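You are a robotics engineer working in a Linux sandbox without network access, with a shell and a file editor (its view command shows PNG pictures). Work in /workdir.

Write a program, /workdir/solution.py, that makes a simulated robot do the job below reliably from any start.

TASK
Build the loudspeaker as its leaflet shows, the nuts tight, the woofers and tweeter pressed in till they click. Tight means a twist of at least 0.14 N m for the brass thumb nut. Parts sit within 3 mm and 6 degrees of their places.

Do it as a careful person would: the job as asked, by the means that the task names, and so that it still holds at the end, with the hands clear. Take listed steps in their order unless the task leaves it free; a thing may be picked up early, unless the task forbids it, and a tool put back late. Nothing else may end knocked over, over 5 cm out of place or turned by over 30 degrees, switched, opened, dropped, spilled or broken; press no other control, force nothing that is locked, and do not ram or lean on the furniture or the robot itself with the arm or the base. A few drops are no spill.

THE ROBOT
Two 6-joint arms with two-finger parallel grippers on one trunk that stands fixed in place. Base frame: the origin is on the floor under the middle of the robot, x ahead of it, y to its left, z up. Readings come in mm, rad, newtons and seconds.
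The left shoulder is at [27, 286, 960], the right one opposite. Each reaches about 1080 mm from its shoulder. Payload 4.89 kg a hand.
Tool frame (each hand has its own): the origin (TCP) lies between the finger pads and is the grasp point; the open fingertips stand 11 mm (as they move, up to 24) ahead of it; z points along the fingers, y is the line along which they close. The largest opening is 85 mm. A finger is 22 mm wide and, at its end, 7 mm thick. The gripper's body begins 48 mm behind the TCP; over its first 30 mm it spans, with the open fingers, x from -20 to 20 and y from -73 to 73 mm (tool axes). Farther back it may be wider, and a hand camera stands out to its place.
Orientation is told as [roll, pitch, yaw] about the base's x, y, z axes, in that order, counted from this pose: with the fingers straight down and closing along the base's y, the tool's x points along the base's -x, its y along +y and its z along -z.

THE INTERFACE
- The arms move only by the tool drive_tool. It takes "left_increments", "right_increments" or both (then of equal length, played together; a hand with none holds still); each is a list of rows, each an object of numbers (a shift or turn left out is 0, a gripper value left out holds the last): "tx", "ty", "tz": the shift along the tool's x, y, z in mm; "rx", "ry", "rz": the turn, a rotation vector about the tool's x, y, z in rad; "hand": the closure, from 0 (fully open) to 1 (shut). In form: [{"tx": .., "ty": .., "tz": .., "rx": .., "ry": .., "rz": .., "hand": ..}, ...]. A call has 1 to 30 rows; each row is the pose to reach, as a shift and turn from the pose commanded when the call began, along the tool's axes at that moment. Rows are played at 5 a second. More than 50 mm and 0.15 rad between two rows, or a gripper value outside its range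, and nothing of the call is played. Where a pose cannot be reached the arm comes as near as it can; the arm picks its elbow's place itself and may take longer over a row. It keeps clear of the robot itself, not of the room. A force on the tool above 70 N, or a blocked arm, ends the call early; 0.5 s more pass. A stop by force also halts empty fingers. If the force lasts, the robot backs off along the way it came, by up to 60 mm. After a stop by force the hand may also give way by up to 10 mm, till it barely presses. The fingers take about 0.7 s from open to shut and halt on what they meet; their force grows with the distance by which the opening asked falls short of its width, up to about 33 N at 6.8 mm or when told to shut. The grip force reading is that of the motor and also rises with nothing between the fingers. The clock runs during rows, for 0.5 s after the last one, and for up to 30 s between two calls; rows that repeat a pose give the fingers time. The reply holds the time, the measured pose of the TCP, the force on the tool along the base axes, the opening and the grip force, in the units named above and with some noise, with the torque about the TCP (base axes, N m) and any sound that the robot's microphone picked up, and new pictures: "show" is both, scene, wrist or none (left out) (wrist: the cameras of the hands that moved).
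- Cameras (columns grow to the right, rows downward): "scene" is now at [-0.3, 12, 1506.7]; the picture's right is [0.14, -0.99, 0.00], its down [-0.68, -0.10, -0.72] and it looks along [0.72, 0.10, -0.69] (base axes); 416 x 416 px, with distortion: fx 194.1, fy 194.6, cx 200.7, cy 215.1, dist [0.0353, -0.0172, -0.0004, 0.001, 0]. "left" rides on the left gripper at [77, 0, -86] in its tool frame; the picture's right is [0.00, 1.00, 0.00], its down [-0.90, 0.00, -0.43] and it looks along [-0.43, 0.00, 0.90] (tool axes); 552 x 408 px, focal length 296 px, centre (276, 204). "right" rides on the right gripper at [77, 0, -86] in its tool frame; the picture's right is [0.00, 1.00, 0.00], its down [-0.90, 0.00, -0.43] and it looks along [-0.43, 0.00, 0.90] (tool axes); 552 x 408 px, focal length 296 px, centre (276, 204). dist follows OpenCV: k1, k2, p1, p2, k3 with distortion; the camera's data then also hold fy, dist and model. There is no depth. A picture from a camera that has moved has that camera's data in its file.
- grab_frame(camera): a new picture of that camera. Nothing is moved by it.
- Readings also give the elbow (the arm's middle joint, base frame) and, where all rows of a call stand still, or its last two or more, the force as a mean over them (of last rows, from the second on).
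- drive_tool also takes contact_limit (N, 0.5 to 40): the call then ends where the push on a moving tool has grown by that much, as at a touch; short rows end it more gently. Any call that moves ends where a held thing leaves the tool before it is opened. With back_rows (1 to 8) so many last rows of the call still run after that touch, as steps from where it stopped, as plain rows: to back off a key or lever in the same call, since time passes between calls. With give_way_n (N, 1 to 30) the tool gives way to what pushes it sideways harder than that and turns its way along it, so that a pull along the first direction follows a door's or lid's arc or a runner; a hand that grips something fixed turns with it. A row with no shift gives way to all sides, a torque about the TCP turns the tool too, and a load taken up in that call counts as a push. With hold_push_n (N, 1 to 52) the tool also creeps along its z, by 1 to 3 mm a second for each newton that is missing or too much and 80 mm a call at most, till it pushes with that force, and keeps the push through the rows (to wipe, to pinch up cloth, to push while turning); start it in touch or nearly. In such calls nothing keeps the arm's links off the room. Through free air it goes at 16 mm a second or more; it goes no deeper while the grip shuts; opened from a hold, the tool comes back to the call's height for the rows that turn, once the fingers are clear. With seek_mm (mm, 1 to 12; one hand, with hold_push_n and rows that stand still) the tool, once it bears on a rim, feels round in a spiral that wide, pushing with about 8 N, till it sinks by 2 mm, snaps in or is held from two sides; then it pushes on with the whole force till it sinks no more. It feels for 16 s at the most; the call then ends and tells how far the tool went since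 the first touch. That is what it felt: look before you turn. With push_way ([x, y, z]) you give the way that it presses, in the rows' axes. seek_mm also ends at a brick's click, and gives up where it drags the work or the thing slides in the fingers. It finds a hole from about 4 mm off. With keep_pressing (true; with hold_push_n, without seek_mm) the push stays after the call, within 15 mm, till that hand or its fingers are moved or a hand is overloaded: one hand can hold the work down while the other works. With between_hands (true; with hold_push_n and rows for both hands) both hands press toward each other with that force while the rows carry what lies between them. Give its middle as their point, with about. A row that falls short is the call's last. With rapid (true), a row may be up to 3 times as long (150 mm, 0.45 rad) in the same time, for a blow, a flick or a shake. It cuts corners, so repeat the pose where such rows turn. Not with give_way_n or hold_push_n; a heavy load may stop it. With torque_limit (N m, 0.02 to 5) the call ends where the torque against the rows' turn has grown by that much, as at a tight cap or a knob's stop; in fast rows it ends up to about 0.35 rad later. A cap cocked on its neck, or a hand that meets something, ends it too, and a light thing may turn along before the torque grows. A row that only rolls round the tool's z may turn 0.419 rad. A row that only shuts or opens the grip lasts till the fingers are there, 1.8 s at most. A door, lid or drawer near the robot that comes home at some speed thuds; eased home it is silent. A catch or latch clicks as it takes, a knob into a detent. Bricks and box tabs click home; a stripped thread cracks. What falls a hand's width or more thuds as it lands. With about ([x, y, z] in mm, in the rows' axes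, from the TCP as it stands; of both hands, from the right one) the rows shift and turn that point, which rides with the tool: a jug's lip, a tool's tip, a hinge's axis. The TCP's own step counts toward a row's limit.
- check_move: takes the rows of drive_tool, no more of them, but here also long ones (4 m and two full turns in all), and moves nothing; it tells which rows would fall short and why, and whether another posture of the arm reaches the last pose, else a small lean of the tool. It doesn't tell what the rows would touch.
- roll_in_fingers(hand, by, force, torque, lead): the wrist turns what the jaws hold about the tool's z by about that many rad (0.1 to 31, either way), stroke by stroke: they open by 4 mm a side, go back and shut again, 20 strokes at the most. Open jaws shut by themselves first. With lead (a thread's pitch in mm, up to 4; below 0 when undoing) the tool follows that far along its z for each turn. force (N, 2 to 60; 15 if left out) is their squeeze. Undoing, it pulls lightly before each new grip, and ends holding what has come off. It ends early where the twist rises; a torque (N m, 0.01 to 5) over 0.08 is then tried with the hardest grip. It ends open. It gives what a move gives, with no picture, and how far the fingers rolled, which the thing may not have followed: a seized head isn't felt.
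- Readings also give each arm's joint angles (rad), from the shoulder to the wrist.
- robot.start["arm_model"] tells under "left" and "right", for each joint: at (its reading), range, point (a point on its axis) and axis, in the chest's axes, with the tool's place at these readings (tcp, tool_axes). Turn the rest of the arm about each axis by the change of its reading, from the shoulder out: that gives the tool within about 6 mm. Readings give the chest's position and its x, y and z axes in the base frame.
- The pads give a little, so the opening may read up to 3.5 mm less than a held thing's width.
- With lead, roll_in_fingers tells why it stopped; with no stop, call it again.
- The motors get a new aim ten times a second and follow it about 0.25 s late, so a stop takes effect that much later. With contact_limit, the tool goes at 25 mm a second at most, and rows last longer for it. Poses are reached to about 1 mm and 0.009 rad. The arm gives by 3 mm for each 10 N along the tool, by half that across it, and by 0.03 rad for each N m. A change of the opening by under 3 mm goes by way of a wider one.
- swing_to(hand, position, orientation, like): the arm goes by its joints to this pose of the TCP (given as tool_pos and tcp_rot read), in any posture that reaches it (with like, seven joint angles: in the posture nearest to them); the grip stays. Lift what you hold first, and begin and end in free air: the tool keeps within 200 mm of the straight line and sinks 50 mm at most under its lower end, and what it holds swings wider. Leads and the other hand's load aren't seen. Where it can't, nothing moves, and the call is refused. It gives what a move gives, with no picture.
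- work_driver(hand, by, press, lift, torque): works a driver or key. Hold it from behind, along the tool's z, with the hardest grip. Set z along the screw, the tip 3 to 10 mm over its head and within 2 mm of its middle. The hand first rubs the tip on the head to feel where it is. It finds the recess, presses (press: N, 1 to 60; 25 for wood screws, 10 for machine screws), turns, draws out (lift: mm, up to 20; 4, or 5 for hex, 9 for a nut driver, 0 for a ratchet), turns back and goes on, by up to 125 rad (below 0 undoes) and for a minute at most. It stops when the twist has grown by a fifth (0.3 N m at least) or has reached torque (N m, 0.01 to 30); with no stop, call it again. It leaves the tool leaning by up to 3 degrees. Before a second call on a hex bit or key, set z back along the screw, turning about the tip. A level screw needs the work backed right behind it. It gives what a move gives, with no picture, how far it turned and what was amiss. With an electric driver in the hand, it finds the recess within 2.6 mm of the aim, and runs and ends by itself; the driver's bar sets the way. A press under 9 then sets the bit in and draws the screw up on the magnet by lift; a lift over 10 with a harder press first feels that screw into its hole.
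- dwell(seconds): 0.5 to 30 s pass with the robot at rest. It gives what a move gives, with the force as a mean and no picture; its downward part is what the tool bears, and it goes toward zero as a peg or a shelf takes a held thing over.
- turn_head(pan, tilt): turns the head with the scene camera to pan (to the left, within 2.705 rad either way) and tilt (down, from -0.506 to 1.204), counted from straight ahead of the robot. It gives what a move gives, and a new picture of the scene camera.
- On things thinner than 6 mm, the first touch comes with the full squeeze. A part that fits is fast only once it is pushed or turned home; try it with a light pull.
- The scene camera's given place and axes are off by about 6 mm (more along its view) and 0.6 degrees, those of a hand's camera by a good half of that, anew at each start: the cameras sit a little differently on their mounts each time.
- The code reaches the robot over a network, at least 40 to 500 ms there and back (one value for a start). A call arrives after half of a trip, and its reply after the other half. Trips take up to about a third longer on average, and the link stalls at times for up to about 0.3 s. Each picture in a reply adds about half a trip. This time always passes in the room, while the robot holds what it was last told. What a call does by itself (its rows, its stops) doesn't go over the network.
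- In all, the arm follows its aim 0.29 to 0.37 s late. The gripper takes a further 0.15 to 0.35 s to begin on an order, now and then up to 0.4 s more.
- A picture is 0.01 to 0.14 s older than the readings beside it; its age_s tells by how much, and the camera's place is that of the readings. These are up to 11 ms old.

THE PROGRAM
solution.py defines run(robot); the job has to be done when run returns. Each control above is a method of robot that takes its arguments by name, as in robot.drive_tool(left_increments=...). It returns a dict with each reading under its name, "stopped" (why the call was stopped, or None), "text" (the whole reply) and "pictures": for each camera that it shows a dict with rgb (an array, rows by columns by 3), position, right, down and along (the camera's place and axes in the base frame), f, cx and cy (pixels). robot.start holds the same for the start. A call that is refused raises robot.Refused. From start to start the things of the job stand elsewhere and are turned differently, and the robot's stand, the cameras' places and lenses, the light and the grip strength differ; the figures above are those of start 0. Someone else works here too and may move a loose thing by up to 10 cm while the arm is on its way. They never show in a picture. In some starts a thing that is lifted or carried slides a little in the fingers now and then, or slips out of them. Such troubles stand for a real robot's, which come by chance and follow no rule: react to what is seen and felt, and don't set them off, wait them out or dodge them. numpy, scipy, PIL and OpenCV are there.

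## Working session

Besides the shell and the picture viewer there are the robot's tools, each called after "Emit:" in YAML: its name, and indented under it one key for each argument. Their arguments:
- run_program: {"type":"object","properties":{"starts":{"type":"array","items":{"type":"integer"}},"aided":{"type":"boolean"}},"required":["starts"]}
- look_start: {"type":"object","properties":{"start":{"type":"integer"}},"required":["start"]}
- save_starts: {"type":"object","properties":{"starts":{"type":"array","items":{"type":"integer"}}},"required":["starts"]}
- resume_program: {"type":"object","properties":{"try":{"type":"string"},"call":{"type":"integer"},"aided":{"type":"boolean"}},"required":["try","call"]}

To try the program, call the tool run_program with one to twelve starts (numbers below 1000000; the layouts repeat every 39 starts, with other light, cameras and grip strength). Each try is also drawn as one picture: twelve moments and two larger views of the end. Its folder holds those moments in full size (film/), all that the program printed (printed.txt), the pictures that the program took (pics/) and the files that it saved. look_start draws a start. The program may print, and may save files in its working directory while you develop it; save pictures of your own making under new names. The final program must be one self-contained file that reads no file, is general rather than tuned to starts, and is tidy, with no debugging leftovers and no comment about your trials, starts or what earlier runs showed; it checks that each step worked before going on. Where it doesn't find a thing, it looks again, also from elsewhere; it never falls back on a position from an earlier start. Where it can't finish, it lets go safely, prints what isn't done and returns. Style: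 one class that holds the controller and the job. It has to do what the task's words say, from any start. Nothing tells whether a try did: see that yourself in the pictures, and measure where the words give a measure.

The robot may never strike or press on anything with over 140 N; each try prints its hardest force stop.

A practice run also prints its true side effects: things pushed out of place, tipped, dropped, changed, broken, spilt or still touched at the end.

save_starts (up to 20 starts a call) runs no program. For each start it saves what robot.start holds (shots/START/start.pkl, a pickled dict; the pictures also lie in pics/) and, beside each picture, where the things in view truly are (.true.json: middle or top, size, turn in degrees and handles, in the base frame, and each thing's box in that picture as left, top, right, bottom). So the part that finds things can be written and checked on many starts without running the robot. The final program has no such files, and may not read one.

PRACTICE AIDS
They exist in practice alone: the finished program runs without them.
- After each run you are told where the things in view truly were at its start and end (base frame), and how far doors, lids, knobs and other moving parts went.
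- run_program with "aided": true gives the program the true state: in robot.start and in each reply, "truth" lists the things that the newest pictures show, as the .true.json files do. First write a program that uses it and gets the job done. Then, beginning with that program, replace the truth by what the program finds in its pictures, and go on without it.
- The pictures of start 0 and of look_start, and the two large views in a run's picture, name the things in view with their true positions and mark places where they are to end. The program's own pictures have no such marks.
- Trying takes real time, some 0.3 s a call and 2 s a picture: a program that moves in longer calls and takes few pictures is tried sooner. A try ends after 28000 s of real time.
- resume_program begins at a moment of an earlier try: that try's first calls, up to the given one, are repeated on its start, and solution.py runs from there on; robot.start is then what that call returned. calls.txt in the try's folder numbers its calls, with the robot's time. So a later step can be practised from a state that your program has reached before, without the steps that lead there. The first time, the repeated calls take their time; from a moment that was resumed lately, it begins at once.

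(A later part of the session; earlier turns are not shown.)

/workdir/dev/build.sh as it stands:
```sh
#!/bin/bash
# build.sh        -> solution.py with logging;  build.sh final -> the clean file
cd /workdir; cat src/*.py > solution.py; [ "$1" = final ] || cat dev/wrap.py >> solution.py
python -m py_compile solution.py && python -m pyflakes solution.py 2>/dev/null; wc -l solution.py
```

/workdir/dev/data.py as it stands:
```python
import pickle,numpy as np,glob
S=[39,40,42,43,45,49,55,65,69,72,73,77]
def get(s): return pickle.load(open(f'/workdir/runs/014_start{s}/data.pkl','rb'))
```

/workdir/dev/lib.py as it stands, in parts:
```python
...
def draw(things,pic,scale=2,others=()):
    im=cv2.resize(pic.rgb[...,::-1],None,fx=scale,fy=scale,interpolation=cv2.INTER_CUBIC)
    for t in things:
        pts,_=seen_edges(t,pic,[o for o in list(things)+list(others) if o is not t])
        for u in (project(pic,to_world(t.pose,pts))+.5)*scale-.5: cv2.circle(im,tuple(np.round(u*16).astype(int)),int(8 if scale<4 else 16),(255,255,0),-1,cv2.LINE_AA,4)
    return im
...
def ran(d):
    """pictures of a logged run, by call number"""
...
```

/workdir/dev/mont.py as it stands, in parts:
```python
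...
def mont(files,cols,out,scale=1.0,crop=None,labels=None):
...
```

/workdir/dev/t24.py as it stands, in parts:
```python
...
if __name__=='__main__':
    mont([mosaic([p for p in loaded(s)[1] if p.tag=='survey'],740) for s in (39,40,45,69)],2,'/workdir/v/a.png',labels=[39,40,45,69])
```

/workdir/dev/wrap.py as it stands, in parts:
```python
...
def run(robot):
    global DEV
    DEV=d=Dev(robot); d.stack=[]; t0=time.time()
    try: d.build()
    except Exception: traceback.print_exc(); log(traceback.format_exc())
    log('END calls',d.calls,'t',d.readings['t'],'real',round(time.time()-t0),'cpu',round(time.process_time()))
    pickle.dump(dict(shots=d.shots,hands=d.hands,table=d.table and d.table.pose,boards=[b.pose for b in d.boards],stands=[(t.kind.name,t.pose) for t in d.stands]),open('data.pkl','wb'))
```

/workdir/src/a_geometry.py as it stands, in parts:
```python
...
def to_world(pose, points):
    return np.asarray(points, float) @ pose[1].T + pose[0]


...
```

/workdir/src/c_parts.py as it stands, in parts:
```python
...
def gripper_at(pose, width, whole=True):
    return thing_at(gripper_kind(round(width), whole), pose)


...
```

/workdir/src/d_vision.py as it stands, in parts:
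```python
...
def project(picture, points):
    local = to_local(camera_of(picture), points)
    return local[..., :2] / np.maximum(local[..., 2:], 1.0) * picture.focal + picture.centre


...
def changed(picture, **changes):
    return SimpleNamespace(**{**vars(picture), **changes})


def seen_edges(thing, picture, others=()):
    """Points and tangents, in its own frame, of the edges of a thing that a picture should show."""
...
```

Emit:
run_program:
  starts: [75,60]
  aided: true

```text
start 75: the program ran to its end; ended at 5 s after 3 calls; force stops 0; side effects: none; picture: runs/016_start75/film.png
truly, at the start (base frame, mm): speaker cabinet middle [784.0, 10.0, 788.0], turned -89.0 degrees; cabinet brace middle [615.0, 393.0, 778.0], turned 4.0 degrees; cabinet brace middle [625.0, 253.0, 778.0], turned 4.0 degrees; crossover board middle [913.0, 9.0, 752.0], turned 7.0 degrees; damping pad middle [686.0, 488.0, 755.0], turned -39.0 degrees; damping pad middle [676.0, 160.0, 754.0], turned -162.0 degrees; front baffle middle [820.0, 338.0, 764.0], turned -86.0 degrees; woofer middle [596.0, -125.0, 758.0], turned -94.0 degrees; woofer middle [879.0, -348.0, 766.0], turned -152.0 degrees; tweeter middle [909.0, -208.0, 761.0], turned -87.0 degrees; brass thumb nut middle [690.0, -4.0, 746.0], turned 38.0 degrees; brass thumb nut middle [634.0, 46.0, 746.0], turned -143.0 degrees; brass thumb nut middle [798.0, -292.0, 754.0], turned 153.0 degrees; brass thumb nut middle [742.0, -330.0, 754.0], turned 153.0 degrees; speaker parts board middle [775.0, -292.0, 744.0], turned -92.0 degrees; speaker panel board middle [750.0, 333.0, 750.0], turned -86.0 degrees
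truly, at the end (base frame, mm): speaker cabinet middle [784.0, 10.0, 788.0], turned -89.0 degrees; cabinet brace middle [615.0, 393.0, 778.0], turned 4.0 degrees; cabinet brace middle [625.0, 253.0, 778.0], turned 4.0 degrees; damping pad middle [686.0, 488.0, 755.0], turned -39.0 degrees; damping pad middle [676.0, 160.0, 754.0], turned -162.0 degrees; front baffle middle [820.0, 338.0, 764.0], turned -86.0 degrees; woofer middle [596.0, -125.0, 758.0], turned -94.0 degrees; woofer middle [879.0, -348.0, 766.0], turned -152.0 degrees; tweeter middle [909.0, -208.0, 761.0], turned -87.0 degrees; brass thumb nut middle [690.0, -4.0, 746.0], turned 38.0 degrees; brass thumb nut middle [634.0, 46.0, 746.0], turned -143.0 degrees; brass thumb nut middle [798.0, -292.0, 754.0], turned 153.0 degrees; brass thumb nut middle [742.0, -330.0, 754.0], turned 153.0 degrees; speaker panel board middle [750.0, 333.0, 750.0], turned -86.0 degrees
Traceback (most recent call last):
  File "solution.py", line 1612, in run
    try: d.build()
         ~~~~~~~^^
  File "solution.py", line 1517, in build
    self.get_bearings()
    ~~~~~~~~~~~~~~~~~^^
  File "solution.py", line 1590, in g
    try: r=f(s,*a,**k)
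           ~^^^^^^^^^^
  File "solution.py", line 1166, in get_bearings
    pictures += self.survey(variant)
                ~~~~~~~~~~~^^^^^^^^^
  File "solution.py", line 1590, in g
    try: r=f(s,*a,**k)
           ~^^^^^^^^^^
  File "solution.py", line 1141, in survey
    pictures += self.look(site, 390, [swing], 0.35)
                ~~~~~~~~~^^^^^^^^^^^^^^^^^^^^^^^^^^
  File "solution.py", line 1128, in look
    pictures.append(self.shoot())
                    ~~~~~~~~~~^^
  File "solution.py", line 1562, in shoot
    s.shots.append(dict(call=s.calls,shot={k:shot[k] for k in('rgb','f','cx','cy')},hand=s.hand.name,tool=p.tool,width=p.width,truth=s.truth,where=list(s.stack),
                                                                                                                       ^^^^^^^
AttributeError: 'types.SimpleNamespace' object has no attribute 'width'

start 60: the program ran to its end; ended at 5 s after 3 calls; force stops 0; side effects: none; picture: runs/016_start60/film.png
truly, at the start (base frame, mm): speaker cabinet middle [723.0, 41.0, 788.0], turned -41.0 degrees; cabinet brace middle [620.0, 411.0, 778.0], turned 2.0 degrees; cabinet brace middle [626.0, 271.0, 778.0], turned 2.0 degrees; crossover board middle [816.0, -290.0, 760.0], turned 46.0 degrees; damping pad middle [644.0, 505.0, 754.0], turned -179.0 degrees; damping pad middle [680.0, 283.0, 758.0], turned 116.0 degrees; front baffle middle [822.0, 349.0, 764.0], turned -88.0 degrees; woofer middle [692.0, -347.0, 766.0], turned -51.0 degrees; woofer middle [889.0, -481.0, 758.0], turned -38.0 degrees; tweeter middle [630.0, -188.0, 761.0], turned 95.0 degrees; brass thumb nut middle [679.0, -507.0, 746.0], turned 99.0 degrees; brass thumb nut middle [745.0, -213.0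, 754.0], turned -103.0 degrees; brass thumb nut middle [793.0, -190.0, 754.0], turned -163.0 degrees; brass thumb nut middle [908.0, -222.0, 754.0], turned 141.0 degrees; speaker panel board middle [752.0, 346.0, 750.0], turned -88.0 degrees; speaker parts board middle [758.0, -273.0, 744.0], turned -91.0 degrees
truly, at the end (base frame, mm): speaker cabinet middle [723.0, 41.0, 788.0], turned -41.0 degrees; cabinet brace middle [620.0, 411.0, 778.0], turned 2.0 degrees; cabinet brace middle [626.0, 271.0, 778.0], turned 2.0 degrees; crossover board middle [816.0, -290.0, 760.0], turned 46.0 degrees; damping pad middle [644.0, 505.0, 754.0], turned -179.0 degrees; damping pad middle [680.0, 283.0, 758.0], turned 116.0 degrees; front baffle middle [822.0, 349.0, 764.0], turned -88.0 degrees; woofer middle [692.0, -347.0, 766.0], turned -51.0 degrees; woofer middle [889.0, -481.0, 758.0], turned -38.0 degrees; tweeter middle [630.0, -188.0, 761.0], turned 95.0 degrees; brass thumb nut middle [679.0, -507.0, 746.0], turned 99.0 degrees; brass thumb nut middle [908.0, -222.0, 754.0], turned 141.0 degrees; speaker panel board middle [752.0, 346.0, 750.0], turned -88.0 degrees
Traceback (most recent call last):
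  File "solution.py", line 1612, in run
    try: d.build()
         ~~~~~~~^^
  File "solution.py", line 1517, in build
    self.get_bearings()
    ~~~~~~~~~~~~~~~~~^^
  File "solution.py", line 1590, in g
    try: r=f(s,*a,**k)
           ~^^^^^^^^^^
  File "solution.py", line 1166, in get_bearings
    pictures += self.survey(variant)
                ~~~~~~~~~~~^^^^^^^^^
  File "solution.py", line 1590, in g
    try: r=f(s,*a,**k)
           ~^^^^^^^^^^
  File "solution.py", line 1141, in survey
    pictures += self.look(site, 390, [swing], 0.35)
                ~~~~~~~~~^^^^^^^^^^^^^^^^^^^^^^^^^^
  File "solution.py", line 1128, in look
    pictures.append(self.shoot())
                    ~~~~~~~~~~^^
  File "solution.py", line 1562, in shoot
    s.shots.append(dict(call=s.calls,shot={k:shot[k] for k in('rgb','f','cx','cy')},hand=s.hand.name,tool=p.tool,width=p.width,truth=s.truth,where=list(s.stack),
                                                                                                                       ^^^^^^^
AttributeError: 'types.SimpleNamespace' object has no attribute 'width'
```

```bash
cd /workdir; sed -i 's/width=p.width,truth/width=s.width,truth/; s/traceback.print_exc(); log(traceback.format_exc())/print("CRASH", traceback.format_exc().splitlines()[-1]); log(traceback.format_exc())/' dev/wrap.py; dev/build.sh
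```

```text
1615 solution.py
```

Emit:
run_program:
  starts: [60]
  aided: true

```text
start 60: the program ran to its end; ended at 777 s after 436 calls; force stops 0; side effects: none; picture: runs/017_start60/film.png
truly, at the start (base frame, mm): speaker cabinet middle [723.0, 41.0, 788.0], turned -41.0 degrees; cabinet brace middle [620.0, 411.0, 778.0], turned 2.0 degrees; cabinet brace middle [626.0, 271.0, 778.0], turned 2.0 degrees; crossover board middle [816.0, -290.0, 760.0], turned 46.0 degrees; damping pad middle [644.0, 505.0, 754.0], turned -179.0 degrees; damping pad middle [680.0, 283.0, 758.0], turned 116.0 degrees; front baffle middle [822.0, 349.0, 764.0], turned -88.0 degrees; woofer middle [692.0, -347.0, 766.0], turned -51.0 degrees; woofer middle [889.0, -481.0, 758.0], turned -38.0 degrees; tweeter middle [630.0, -188.0, 761.0], turned 95.0 degrees; brass thumb nut middle [679.0, -507.0, 746.0], turned 99.0 degrees; brass thumb nut middle [745.0, -213.0, 754.0], turned -103.0 degrees; brass thumb nut middle [793.0, -190.0, 754.0], turned -163.0 degrees; brass thumb nut middle [908.0, -222.0, 754.0], turned 141.0 degrees; speaker panel board middle [752.0, 346.0, 750.0], turned -88.0 degrees; speaker parts board middle [758.0, -273.0, 744.0], turned -91.0 degrees
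truly, at the end (base frame, mm): speaker cabinet middle [724.0, 39.0, 788.0], turned -40.0 degrees; cabinet brace middle [647.0, 412.0, 759.0], turned -178.0 degrees; cabinet brace middle [696.0, 63.0, 782.0], turned -40.0 degrees; crossover board middle [724.0, 39.0, 768.0], turned 140.0 degrees; damping pad middle [779.0, -8.0, 762.0], turned 139.0 degrees; damping pad middle [669.0, 86.0, 762.0], turned 138.0 degrees; front baffle middle [822.0, 350.0, 764.0], turned -88.0 degrees; woofer middle [692.0, -347.0, 766.0], turned -51.0 degrees; woofer middle [889.0, -481.0, 758.0], turned -38.0 degrees; tweeter middle [630.0, -188.0, 761.0], turned 95.0 degrees; brass thumb nut middle [679.0, -507.0, 746.0], turned 99.0 degrees; brass thumb nut middle [908.0, -222.0, 754.0], turned 141.0 degrees
Setback: the damping pad slipped out of the fingers.
Setback: the brace does not go into its seat.
Setback: the left arm did not get where it was sent (None).
Setback: the left arm did not get where it was sent (None).
Setback: there is no way to grip the brace.
Setback: there is no way to grip the brace.
Setback: there is no way to grip the brace.
Gave up: too many setbacks. Not fitted: 1 x brace, 1 x baffle, 4 x thumb nut, 1 x tweeter, 2 x woofer.
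```

```bash
cd /workdir; cut -c1-200 runs/017_start60/log.txt
```

```text
#0 t0 get_bearings
  #1 t3 survey 0
  #31 take_stock -> missing  (11.6s)
mounts [-0.14  4.    2.72 -3.68  5.02  0.51] [ 1.46  1.03 -1.15  1.41 -1.58  2.5 ]
    table[814.9  21.2 740. ] y-0.0 T0.0 m0.83
    cabin[722.6  41.2 788. ] y139.4 T0.0 m0.61
    board[ 757.4 -272.5  744. ] y-0.7 T0.0 m0.70
    board[752.  346.2 744. ] y2.6 T0.0 m0.64
    baffl[822.  349.2 764.4] y92.4 T0.0 m0.88
    cross[ 816.1 -289.6  759.8] y46.4 T0.0 m0.84
    brace[619.5 410.6 777.9] y2.4 T0.0 m0.78
    brace[625.4 270.8 778. ] y2.4 T0.0 m0.77
    woofe[ 692.2 -347.   766.2] y-0.1 T0.0 m0.76
    woofe[ 888.6 -480.7  758.2] y-0.0 T0.0 m0.73
    tweet[ 629.4 -188.1  761.3] y-0.0 T0.0 m0.69
    dampi[679.7 283.  757.2] y116.7 T1.4 m0.82
    dampi[643.3 504.4 753.1] y1.1 T7.8 m0.79
    thumb[ 679.  -506.8  746.3] y-0.1 T0.0 m0.80
    thumb[ 745.2 -212.6  754.3] y0.3 T0.0 m0.79
    thumb[ 792.5 -190.2  754.3] y0.5 T0.0 m0.77
    thumb[ 907.7 -221.8  754.3] y0.0 T0.0 m0.76
#31 t62 place_cabinet
      fit cabin n1332 m0.78 d[-0.3  0.4 -0. ] r[0. 0. 0.]
  #35 track_cabinet -> cabin[722.3  41.7 788. ] y139.4 T0.0 m0.61 ERR[-0.7  0.7  0. ] y0.4 T0 (0.1s)
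  #35 take_stock -> missing  (0.4s)
  plan_slide None 0.2
#35 t91 fit_next crossover board
  #35 t91 pick cross[ 816.1 -289.6  759.8] y46.4 T0.0 m0.84 
      #40 take_stock -> missing  (0.6s)
    #40 inspect -> cross[ 816.1 -289.7  759.8] y46.5 T0.0 m0.86 ERR[ 0.1  0.3 -0.2] y0.5 T0 (0.6s)
      fit cross n310 m0.84 d[-0.3  0.3 -0. ] r[ 0.  0. -0.]
      fit cross n953 m0.84 d[-0.1  0.1 -0. ] r[ 0. -0. -0.]
  #50 pick -> True right w29.0 [ 815.7 -290.8  807.9] y-44 T0 (1.0s)
  #50 t123 insert (0, 0, 16)
        fit cabin n638 m0.67 d[ 0.5 -0.5  0. ] r[ 0. -0. -0.]
    #52 track_cabinet -> cabin[722.8  41.2 788. ] y139.4 T0.0 m0.61 ERR[-0.2  0.2  0. ] y0.4 T0 (0.0s)
        fit cross n221 m0.36 d[0.1 0.  0. ] r[ 0. -0.  0.]
        fit cross n230 m0.40 d[ 0.6  0.6 -1.5] r[ 0.11 -0.09  0.  ]
    #54 measure_load -> cross[725.1  41.4 836.2] y139.3 T0.2 m0.00 ERR[-0.9  0.4 -0.8] y-0.7 T0 (0.1s)
       #59 STOP stopped in row 24 (right hand): the force on the tool changed by as much as was asked; the commanded pose now   [723.6, 41.0, 797.1] [0.3, 0.4, -0.1] w 29.0
       #64 STOP stopped in row 6 (right hand): the force on the tool changed by as much as was asked; the commanded pose now l  [724.0, 41.1, 790.9] [-0.2, 1.1, -0.1] w 29.0
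    #64 lower -> True [724.   41.1 790.9] y49 T1 (0.0s)
      fit cabin n673 m0.66 d[ 0.1 -0.5  0. ] r[ 0. -0.  0.]
  #69 track_cabinet -> cabin[722.9  40.7 788. ] y139.4 T0.0 m0.61 ERR[-0.1 -0.3  0. ] y0.4 T0 (0.1s)
   SEAT cross[722.9  40.7 767.8] y139.4 T0.0 m0.00  ERR[-0.1  0.7 -0.1] y-0.6 T0
#69 t156 fit_next damping pad
  #69 t156 pick dampi[679.7 283.  757.2] y116.7 T1.4 m0.82 
      #74 take_stock -> missing  (1.1s)
    #74 inspect -> dampi[680.3 283.  755.9] y116.6 T0.5 m0.79 ERR[ 0.3  0.  -2.1] y0.6 T0 (1.1s)
      fit dampi n152 m0.63 d[-0.   0.1  0. ] r[-0. -0.  0.]
      fit dampi n458 m0.75 d[0. 0. 0.] r[-0. -0.  0.]
  #84 pick -> True left w52.0 [681.2 282.5 804.4] y27 T0 (1.3s)
  #84 t187 insert (74.7, 0, 12)
     #85 STOP stopped in row 13 (left hand): the held thing left the tool; the commanded pose is now the measured one ['thud'] [754.7, 79.5, 928.6] [-0.7, 0.0, -0.9] w 0.1
    #85 !! insert: the damping pad slipped out of the fingers
  #85 !! fit_next: the damping pad slipped out of the fingers
#85 t190 recover
      fit cabin n1209 m0.74 d[ 0.1 -0.  -0. ] r[ 0. -0.  0.]
  #91 track_cabinet -> cabin[723.   40.7 788. ] y139.4 T0.0 m0.61 ERR[ 0.  -0.3  0. ] y0.4 T0 (0.1s)
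  #91 take_stock -> missing  (0.8s)
#91 t203 fit_next damping pad
  #91 t203 pick dampi[714.7 189.4 752.9] y127.4 T8.0 m0.87 
      #95 take_stock -> missing  (1.0s)
    #95 inspect -> dampi[714.9 189.  753.8] y126.7 T6.2 m0.74 ERR[-0.1  0.  -1.2] y-0.3 T8 (1.0s)
      fit dampi n114 m0.75 d[0.  0.1 0.3] r[0.02 0.02 0.01]
      fit dampi n492 m0.75 d[0.1 0.  0. ] r[-0.    0.01 -0.  ]
  #107 pick -> True right w52.1 [716.4 188.3 801.5] y37 T6 (1.2s)
  #107 t239 insert (74.7, 0, 12)
        fit cabin n629 m0.68 d[ 0.2 -0.1 -0. ] r[ 0. -0.  0.]
    #109 track_cabinet -> cabin[723.2  40.6 788. ] y139.5 T0.0 m0.61 ERR[ 0.2 -0.4  0. ] y0.5 T0 (0.1s)
        fit dampi n141 m0.45 d[-0.   0.1  0. ] r[ 0. -0. -0.]
        fit dampi n152 m0.46 d[0.  0.1 0.2] r[ 0.01 -0.01 -0.01]
    #111 measure_load -> dampi[669.4  88.1 840.2] y139.6 T17.1 m0.00 ERR[ 0.4  0.1 -1.8] y-0.4 T19 (0.0s)
       #117 STOP stopped in row 6 (right hand): the force on the tool changed by as much as was asked; the commanded pose now l  [674.4, 82.6, 789.2] [-1.3, 0.1, 0.4] w 52.1
    #117 lower -> True [674.4  82.6 789.2] y49 T17 (0.0s)
      fit cabin n652 m0.68 d[-0.1  0.2 -0. ] r[ 0. -0.  0.]
  #122 track_cabinet -> cabin[723.1  40.8 788. ] y139.5 T0.0 m0.61 ERR[ 0.1 -0.2  0. ] y0.5 T0 (0.1s)
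   SEAT dampi[666.3  89.3 761.8] y139.5 T0.0 m0.00  ERR[-1.7  2.3 -0.2] y1.5 T0
#122 t265 fit_next damping pad
  #122 t265 pick dampi[643.3 504.4 753.1] y1.1 T7.8 m0.79 
      #127 take_stock -> missing  (0.8s)
    #127 inspect -> dampi[643.8 505.  752.1] y0.9 T7.3 m0.74 ERR[-0.2 -0.  -1.9] y-0.1 T8 (0.9s)
      fit dampi n152 m0.73 d[-0.1 -0.4  0.9] r[-0.    0.02 -0.  ]
      fit dampi n495 m0.72 d[-0.2 -0.2  0.5] r[-0.    0.01 -0.  ]
  #137 pick -> False left w52.1 [642.6 503.4 799.7] y91 T10 (1.0s)
  #137 t297 set_down 
        fit dampi n140 m0.19 d[0.  0.1 0. ] r[-0.  0.  0.]
        fit dampi n152 m0.60 d[ 0.   3.  -1.3] r[0.01 0.   0.  ]
    #139 measure_load -> dampi[643.5 505.9 863.7] y0.9 T6.4 m0.00 ERR[-0.5  2.9 -3.3] y-0.1 T8 (0.1s)
       #145 STOP stopped in row 10 (left hand): the force on the tool changed by as much as was asked; the commanded pose now l  [869.1, 119.0, 772.4] [0.5, 0.3, 1.6] w 52.1
    #145 lower -> True [869.1 119.  772.4] y-15 T16 (0.0s)
  #147 t316 pick dampi[874.9 117.2 749.8] y-105.0 T0.0 m0.00 
      #152 take_stock -> missing  (0.8s)
    #152 inspect -> dampi[872.8 117.8 748.3] y75.2 T0.7 m0.75 ERR[-0.2 -0.2 -1.7] y0.2 T0 (0.8s)
      fit dampi n152 m0.65 d[ 0.1 -0.1  0. ] r[-0.01 -0.02  0.  ]
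      fit dampi n530 m0.73 d[ 0.1 -0.   0.1] r[-0.01 -0.01  0.  ]
  #162 pick -> True left w51.8 [871.8 117.8 794.1] y-15 T1 (1.0s)
  #162 t343 insert (-74.7, 0, 12)
        fit cabin n586 m0.65 d[-0.7 -0.4  0. ] r[ 0. -0. -0.]
    #164 track_cabinet -> cabin[722.4  40.4 788. ] y139.5 T0.0 m0.61 ERR[-0.6 -0.6  0. ] y0.5 T0 (0.1s)
        fit dampi n152 m0.59 d[0.1 0.1 0.2] r[-0.  0. -0.]
        fit dampi n152 m0.61 d[0.3 0.5 0.2] r[ 0. -0. -0.]
    #166 measure_load -> dampi[774.8  -6.5 842.6] y139.7 T17.3 m0.00 ERR[ 0.8 -0.5 -1.4] y0.7 T17 (0.0s)
       #172 STOP stopped in row 6 (left hand): the force on the tool changed by as much as was asked; the commanded pose now li  [770.4, -1.2, 788.3] [0.1, -0.7, 1.5] w 51.8
    #172 lower -> True [770.4  -1.2 788.3] y49 T17 (0.0s)
      fit cabin n586 m0.66 d[ 0.7 -0.1  0. ] r[ 0. -0.  0.]
  #177 track_cabinet -> cabin[723.1  40.4 788. ] y139.5 T0.0 m0.61 ERR[ 0.1 -0.6  0. ] y0.5 T0 (0.1s)
   SEAT dampi[779.9  -8.1 761.8] y139.5 T0.0 m0.00  ERR[ 2.9 -2.1 -0.2] y0.5 T0
#177 t371 fit_next brace
  #177 t371 pick brace[625.4 270.8 778. ] y2.4 T0.0 m0.77 
      #181 take_stock -> missing  (0.4s)
    #181 inspect -> brace[625.2 270.6 777.9] y2.5 T0.0 m0.87 ERR[-0.8 -0.4 -0.1] y0.5 T0 (0.4s)
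      fit brace n204 m0.82 d[ 0.4 -0.3 -0. ] r[ 0.  0. -0.]
      fit brace n917 m0.83 d[ 0.1 -0.  -0. ] r[ 0. -0.  0.]
  #193 pick -> True right w6.0 [624.4 270.1 844.3] y93 T0 (0.6s)
  #193 t405 insert (36, 0, 12)
        fit cabin n636 m0.67 d[-0.1  0.1  0. ] r[-0. -0. -0.]
    #195 track_cabinet -> cabin[723.   40.4 788. ] y139.5 T0.0 m0.61 ERR[ 0.  -0.6  0. ] y0.5 T0 (0.1s)
        fit brace n169 m0.43 d[-0.3 -0.1 -0. ] r[ 0.   -0.01 -0.  ]
        fit brace n144 m0.70 d[-0.   0.5 -0.8] r[ 0.01 -0.01 -0.  ]
    #197 measure_load -> brace[696.5  63.  852.4] y-40.7 T0.8 m0.00 ERR[ 0.5  0.  -0.6] y-0.7 T0 (0.0s)
       #202 STOP stopped in row 5 (right hand): the force on the tool changed by as much as was asked; the commanded pose now l  [694.6, 64.1, 883.8] [-1.2, -0.5, -0.6] w 6.0
       #207 STOP stopped in row 4 (right hand): the force on the tool changed by as much as was asked; the commanded pose now l  [695.7, 63.3, 883.9] [0.6, -0.7, 0.3] w 6.0
       #212 STOP stopped in row 4 (right hand): the force on the tool changed by as much as was asked; the commanded pose now l  [695.2, 64.0, 884.0] [-1.0, 0.7, 0.5] w 6.0
       #217 STOP stopped in row 13 (right hand): the force on the tool changed by as much as was asked; the commanded pose now   [696.9, 64.8, 861.4] [-0.7, 0.8, -0.8] w 6.0
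       #222 STOP stopped in row 16 (right hand): the force on the tool changed by as much as was asked; the commanded pose now   [694.9, 63.2, 831.6] [-0.9, 0.1, -0.9] w 6.0
       #227 STOP stopped in row 7 (right hand): the force on the tool changed by as much as was asked; the commanded pose now l  [697.0, 63.0, 822.5] [-0.8, 0.5, 1.1] w 6.0
    #227 lower -> True [697.   63.  822.5] y50 T1 (0.1s)
      fit cabin n652 m0.68 d[ 1.4 -1.1  0. ] r[-0. -0.  0.]
  #232 track_cabinet -> cabin[724.4  39.4 788. ] y139.5 T0.0 m0.61 ERR[0.4 0.4 0. ] y-0.5 T0 (0.1s)
   SEAT brace[697.   62.7 782. ] y139.5 T0.0 m0.00  ERR[ 1.  -0.3 -0. ] y-0.5 T0
#232 t462 fit_next brace
  #232 t462 pick brace[619.5 410.6 777.9] y2.4 T0.0 m0.78 
      #237 take_stock -> missing  (0.3s)
    #237 inspect -> brace[619.5 410.8 777.9] y2.5 T0.0 m0.83 ERR[ 0.5 -0.2 -0.1] y0.5 T0 (0.4s)
      fit brace n204 m0.79 d[ 0.  -0.8 -0. ] r[ 0.  0. -0.]
      fit brace n923 m0.82 d[-0. -0. -0.] r[ 0.  0. -0.]
  #247 pick -> True left w6.2 [620.3 411.1 843.4] y92 T0 (0.6s)
  #247 t492 insert (-36, 0, 12)
        fit cabin n567 m0.65 d[ 0.  -0.6  0. ] r[0. 0. 0.]
    #249 track_cabinet -> cabin[724.5  38.8 788. ] y139.5 T0.0 m0.61 ERR[ 0.5 -0.2  0. ] y-0.5 T0 (0.1s)
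        fit brace n168 m0.16 d[ 0.  -0.1  0. ] r[ 0.  0. -0.]
        fit brace n85 m0.28 d[ -8.4 -10.1   1. ] r[ 0.21 -0.17  0.  ]
    #251 measure_load -> brace[751.8  13.7 854. ] y-40.7 T0.1 m0.00 ERR[-0.2  1.7  9. ] y0.3 T1 (0.1s)
       #256 STOP stopped in row 3 (left hand): the force on the tool changed by as much as was asked; the commanded pose now li  [752.9, 14.3, 891.6] [0.1, -0.3, -0.4] w 6.2
       #261 STOP stopped in row 4 (left hand): the force on the tool changed by as much as was asked; the commanded pose now li  [753.9, 13.9, 891.0] [-0.3, 0.6, 1.7] w 6.2
       #266 STOP stopped in row 3 (left hand): the force on the tool changed by as much as was asked; the commanded pose now li  [752.5, 16.0, 890.9] [0.3, -0.2, 2.1] w 6.2
       #271 STOP stopped in row 3 (left hand): the force on the tool changed by as much as was asked; the commanded pose now li  [752.3, 14.5, 893.5] [0.6, 0.8, 1.4] w 6.2
       #276 STOP stopped in row 4 (left hand): the force on the tool changed by as much as was asked; the commanded pose now li  [750.6, 14.7, 893.0] [-0.6, -1.0, 0.5] w 6.2
       #281 STOP stopped in row 4 (left hand): the force on the tool changed by as much as was asked; the commanded pose now li  [753.9, 13.6, 892.7] [0.9, 0.4, 0.2] w 6.2
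       #286 STOP stopped in row 3 (left hand): the force on the tool changed by as much as was asked; the commanded pose now li  [750.7, 15.4, 892.7] [0.4, -0.2, 0.6] w 6.2
       #291 STOP stopped in row 4 (left hand): the force on the tool changed by as much as was asked; the commanded pose now li  [753.5, 15.5, 891.9] [0.5, -0.2, 0.3] w 6.2
       #296 STOP stopped in row 3 (left hand): the force on the tool changed by as much as was asked; the commanded pose now li  [751.7, 13.4, 892.4] [-0.3, 0.5, 0.1] w 6.2
    #297 lower -> False [752.5  13.2 892.1] y50 T0 (0.2s)
        fit cabin n569 m0.67 d[-0.2  0.   0. ] r[0. 0. 0.]
    #299 track_cabinet -> cabin[724.3  38.8 788. ] y139.7 T0.0 m0.61 ERR[ 0.3 -0.2  0. ] y-0.3 T0 (0.1s)
        fit brace n168 m0.22 d[ 0.1 -0.  -0. ] r[0. 0. 0.]
        fit brace n169 m0.59 d[-1.3 -2.2 -0.2] r[-0.02  0.03  0.  ]
    #301 measure_load -> brace[749.3  15.1 852.2] y-40.5 T2.3 m0.00 ERR[ 2.3  3.1 12.2] y0.5 T12 (0.1s)
       #306 STOP stopped in row 3 (left hand): the force on the tool changed by as much as was asked; the commanded pose now li  [751.9, 15.4, 892.2] [1.7, 1.7, 1.6] w 6.2
       #311 STOP stopped in row 4 (left hand): the force on the tool changed by as much as was asked; the commanded pose now li  [752.9, 14.7, 891.9] [0.5, 0.3, -0.3] w 6.2
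       #316 STOP stopped in row 4 (left hand): the force on the tool changed by as much as was asked; the commanded pose now li  [752.0, 17.3, 891.3] [-0.9, -0.3, 0.0] w 6.2
       #321 STOP stopped in row 3 (left hand): the force on the tool changed by as much as was asked; the commanded pose now li  [752.8, 17.4, 891.1] [-0.1, -0.4, -0.8] w 6.2
       #326 STOP stopped in row 3 (left hand): the force on the tool changed by as much as was asked; the commanded pose now li  [751.1, 15.5, 891.3] [0.1, 0.5, -0.2] w 6.2
       #331 STOP stopped in row 4 (left hand): the force on the tool changed by as much as was asked; the commanded pose now li  [753.5, 14.7, 890.6] [0.2, -1.0, -0.4] w 6.2
       #336 STOP stopped in row 4 (left hand): the force on the tool changed by as much as was asked; the commanded pose now li  [752.6, 16.8, 890.0] [0.7, 0.6, 0.5] w 6.2
       #341 STOP stopped in row 4 (left hand): the force on the tool changed by as much as was asked; the commanded pose now li  [752.8, 16.4, 889.5] [0.3, -0.7, 0.3] w 6.2
       #346 STOP stopped in row 4 (left hand): the force on the tool changed by as much as was asked; the commanded pose now li  [751.6, 14.8, 889.9] [0.5, 0.5, 0.7] w 6.2
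    #347 lower -> False [751.9  16.  890.8] y49 T2 (0.2s)
    #347 !! insert: the brace does not go into its seat
  #347 !! fit_next: the brace does not go into its seat
#347 t620 recover
  #348 t622 set_down 
        fit brace n169 m0.58 d[-0.1 -0.2 -0. ] r[ 0. -0.  0.]
        fit brace n170 m0.58 d[-0.6 -0.8  1.8] r[-0.04  0.04  0.  ]
    #350 measure_load -> brace[749.8  14.7 890.2] y-40.5 T0.3 m0.00 ERR[ 6.8  5.7 13.2] y0.5 T19 (0.0s)
    #351 !! set_down: the left arm did not get where it was sent (None)
  #351 !! recover: the left arm did not get where it was sent (None)
#351 t629 recover
  #352 !! recover: the left arm did not get where it was sent (None)
#352 t631 recover
  #353 t633 set_down 
        fit brace n169 m0.46 d[0.1 0.2 0. ] r[-0.  0. -0.]
        fit brace n180 m0.48 d[ 0.4 -2.  -7.2] r[-0.11  0.    0.  ]
    #355 measure_load -> brace[618.  407.2 888.8] y2.3 T0.1 m0.00 ERR[ 1.   5.2 11.8] y0.3 T12 (0.0s)
       #361 STOP stopped in row 3 (left hand): the force on the tool changed by as much as was asked; the commanded pose now li  [620.6, 412.3, 841.9] [-1.2, -0.9, 4.4] w 6.2
       #366 STOP stopped in row 3 (left hand): the force on the tool changed by as much as was asked; the commanded pose now li  [620.9, 411.9, 841.9] [0.8, -0.7, 0.5] w 6.2
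       #371 STOP stopped in row 3 (left hand): the force on the tool changed by as much as was asked; the commanded pose now li  [618.7, 411.7, 842.2] [0.9, -0.3, 1.0] w 6.2
       #376 STOP stopped in row 4 (left hand): the force on the tool changed by as much as was asked; the commanded pose now li  [621.1, 411.7, 842.1] [0.6, 0.7, 0.0] w 6.2
       #381 STOP stopped in row 3 (left hand): the force on the tool changed by as much as was asked; the commanded pose now li  [620.7, 410.8, 841.9] [0.8, 0.5, 0.9] w 6.2
       #386 STOP stopped in row 3 (left hand): the force on the tool changed by as much as was asked; the commanded pose now li  [621.8, 410.6, 841.9] [0.7, -0.1, 0.2] w 6.2
       #391 STOP stopped in row 3 (left hand): the force on the tool changed by as much as was asked; the commanded pose now li  [618.3, 411.3, 842.3] [0.5, -0.6, 1.2] w 6.2
       #396 STOP stopped in row 4 (left hand): the force on the tool changed by as much as was asked; the commanded pose now li  [619.9, 413.1, 842.2] [1.5, 0.3, 1.5] w 6.2
       #401 STOP stopped in row 3 (left hand): the force on the tool changed by as much as was asked; the commanded pose now li  [620.1, 410.4, 842.0] [-0.5, 0.6, 1.3] w 6.2
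    #402 lower -> False [620.2 410.4 841.9] y92 T2 (0.1s)
      fit cabin n182 m0.82 d[ 1.1 -0.6  0. ] r[ 0. -0. -0.]
  #409 track_cabinet -> cabin[725.4  38.2 788. ] y139.6 T0.0 m0.61 ERR[ 1.4 -0.8  0. ] y-0.4 T0 (0.1s)
  #409 take_stock -> missing  (1.0s)
#409 t710 fit_next brace
  #409 t710 pick brace[622.1 411.  756.8] y1.1 T77.2 m0.43 
      #413 take_stock -> missing  (0.7s)
    #413 inspect -> brace[634.2 399.5 754.2] y95.1 T92.0 m0.43 ERR[-12.8 -12.5  -4.8] y-86.9 T105 (0.8s)
    #413 !! pick: there is no way to grip the brace
  #413 !! fit_next: there is no way to grip the brace
#413 t720 recover
      fit cabin n222 m0.81 d[-0.6  0.3 -0. ] r[-0. -0. -0.]
  #418 track_cabinet -> cabin[724.7  38.5 788. ] y139.6 T0.0 m0.61 ERR[ 0.7 -0.5  0. ] y-0.4 T0 (0.1s)
  #418 take_stock -> missing  (0.2s)
#418 t731 fit_next brace
  #418 t731 pick brace[634.2 399.5 754.2] y95.1 T92.0 m0.43 
      #422 take_stock -> missing  (1.4s)
    #422 inspect -> brace[635.9 408.  744.6] y98.3 T90.2 m0.44 ERR[-11.1  -4.  -14.4] y-83.7 T105 (1.5s)
    #422 !! pick: there is no way to grip the brace
  #422 !! fit_next: there is no way to grip the brace
#422 t740 recover
      fit cabin n249 m0.80 d[ 0.1  0.2 -0. ] r[-0. -0.  0.]
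  #427 track_cabinet -> cabin[724.8  38.7 788. ] y139.7 T0.0 m0.61 ERR[ 0.8 -0.3  0. ] y-0.3 T0 (0.1s)
  #427 take_stock -> missing  (0.2s)
#427 t751 fit_next brace
  #427 t751 pick brace[635.9 408.  744.6] y98.3 T90.2 m0.44 
      #431 take_stock -> missing  (2.3s)
      #435 take_stock -> missing  (2.1s)
    #435 inspect -> brace[649.9 440.  744.6] y3.0 T89.6 m0.49 ERR[  2.9  28.  -14.4] y1.0 T105 (4.5s)
    #435 !! pick: there is no way to grip the brace
  #435 !! fit_next: there is no way to grip the brace
END calls 436 t 776.7 real 703 cpu 43
```

```bash
cd /workdir/dev; cat > show.py <<'E'
from lib import *
# show.py run calls... : pictures with the program's beliefs drawn in
D,P=ran(sys.argv[1]); ims=[]; calls=[int(a) for a in sys.argv[2:] if a[0]!='-']; raw='-r' in sys.argv
for c in calls:
    p=P[c]; im=draw([] if raw else [t for t in [p.cabinet,*p.fitted,*p.loose] if t],p,1)
    if p.held and not raw:
        q=changed(p,clear=np.ones_like(p.clear)); pts,_=seen_edges(p.held,q,[gripper_at(p.tool,p.width,False)])
        for u in project(p,to_world(p.held.pose,pts)): cv2.circle(im,tuple(np.round(u*16).astype(int)),8,(0,0,255),-1,cv2.LINE_AA,4)
    ims.append(im)
mont(ims,min(3,len(ims)),'/workdir/v/a.png',labels=calls)
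E
python show.py 017_start60 54 111 139 197 251 355
```

```text
(no output)
```

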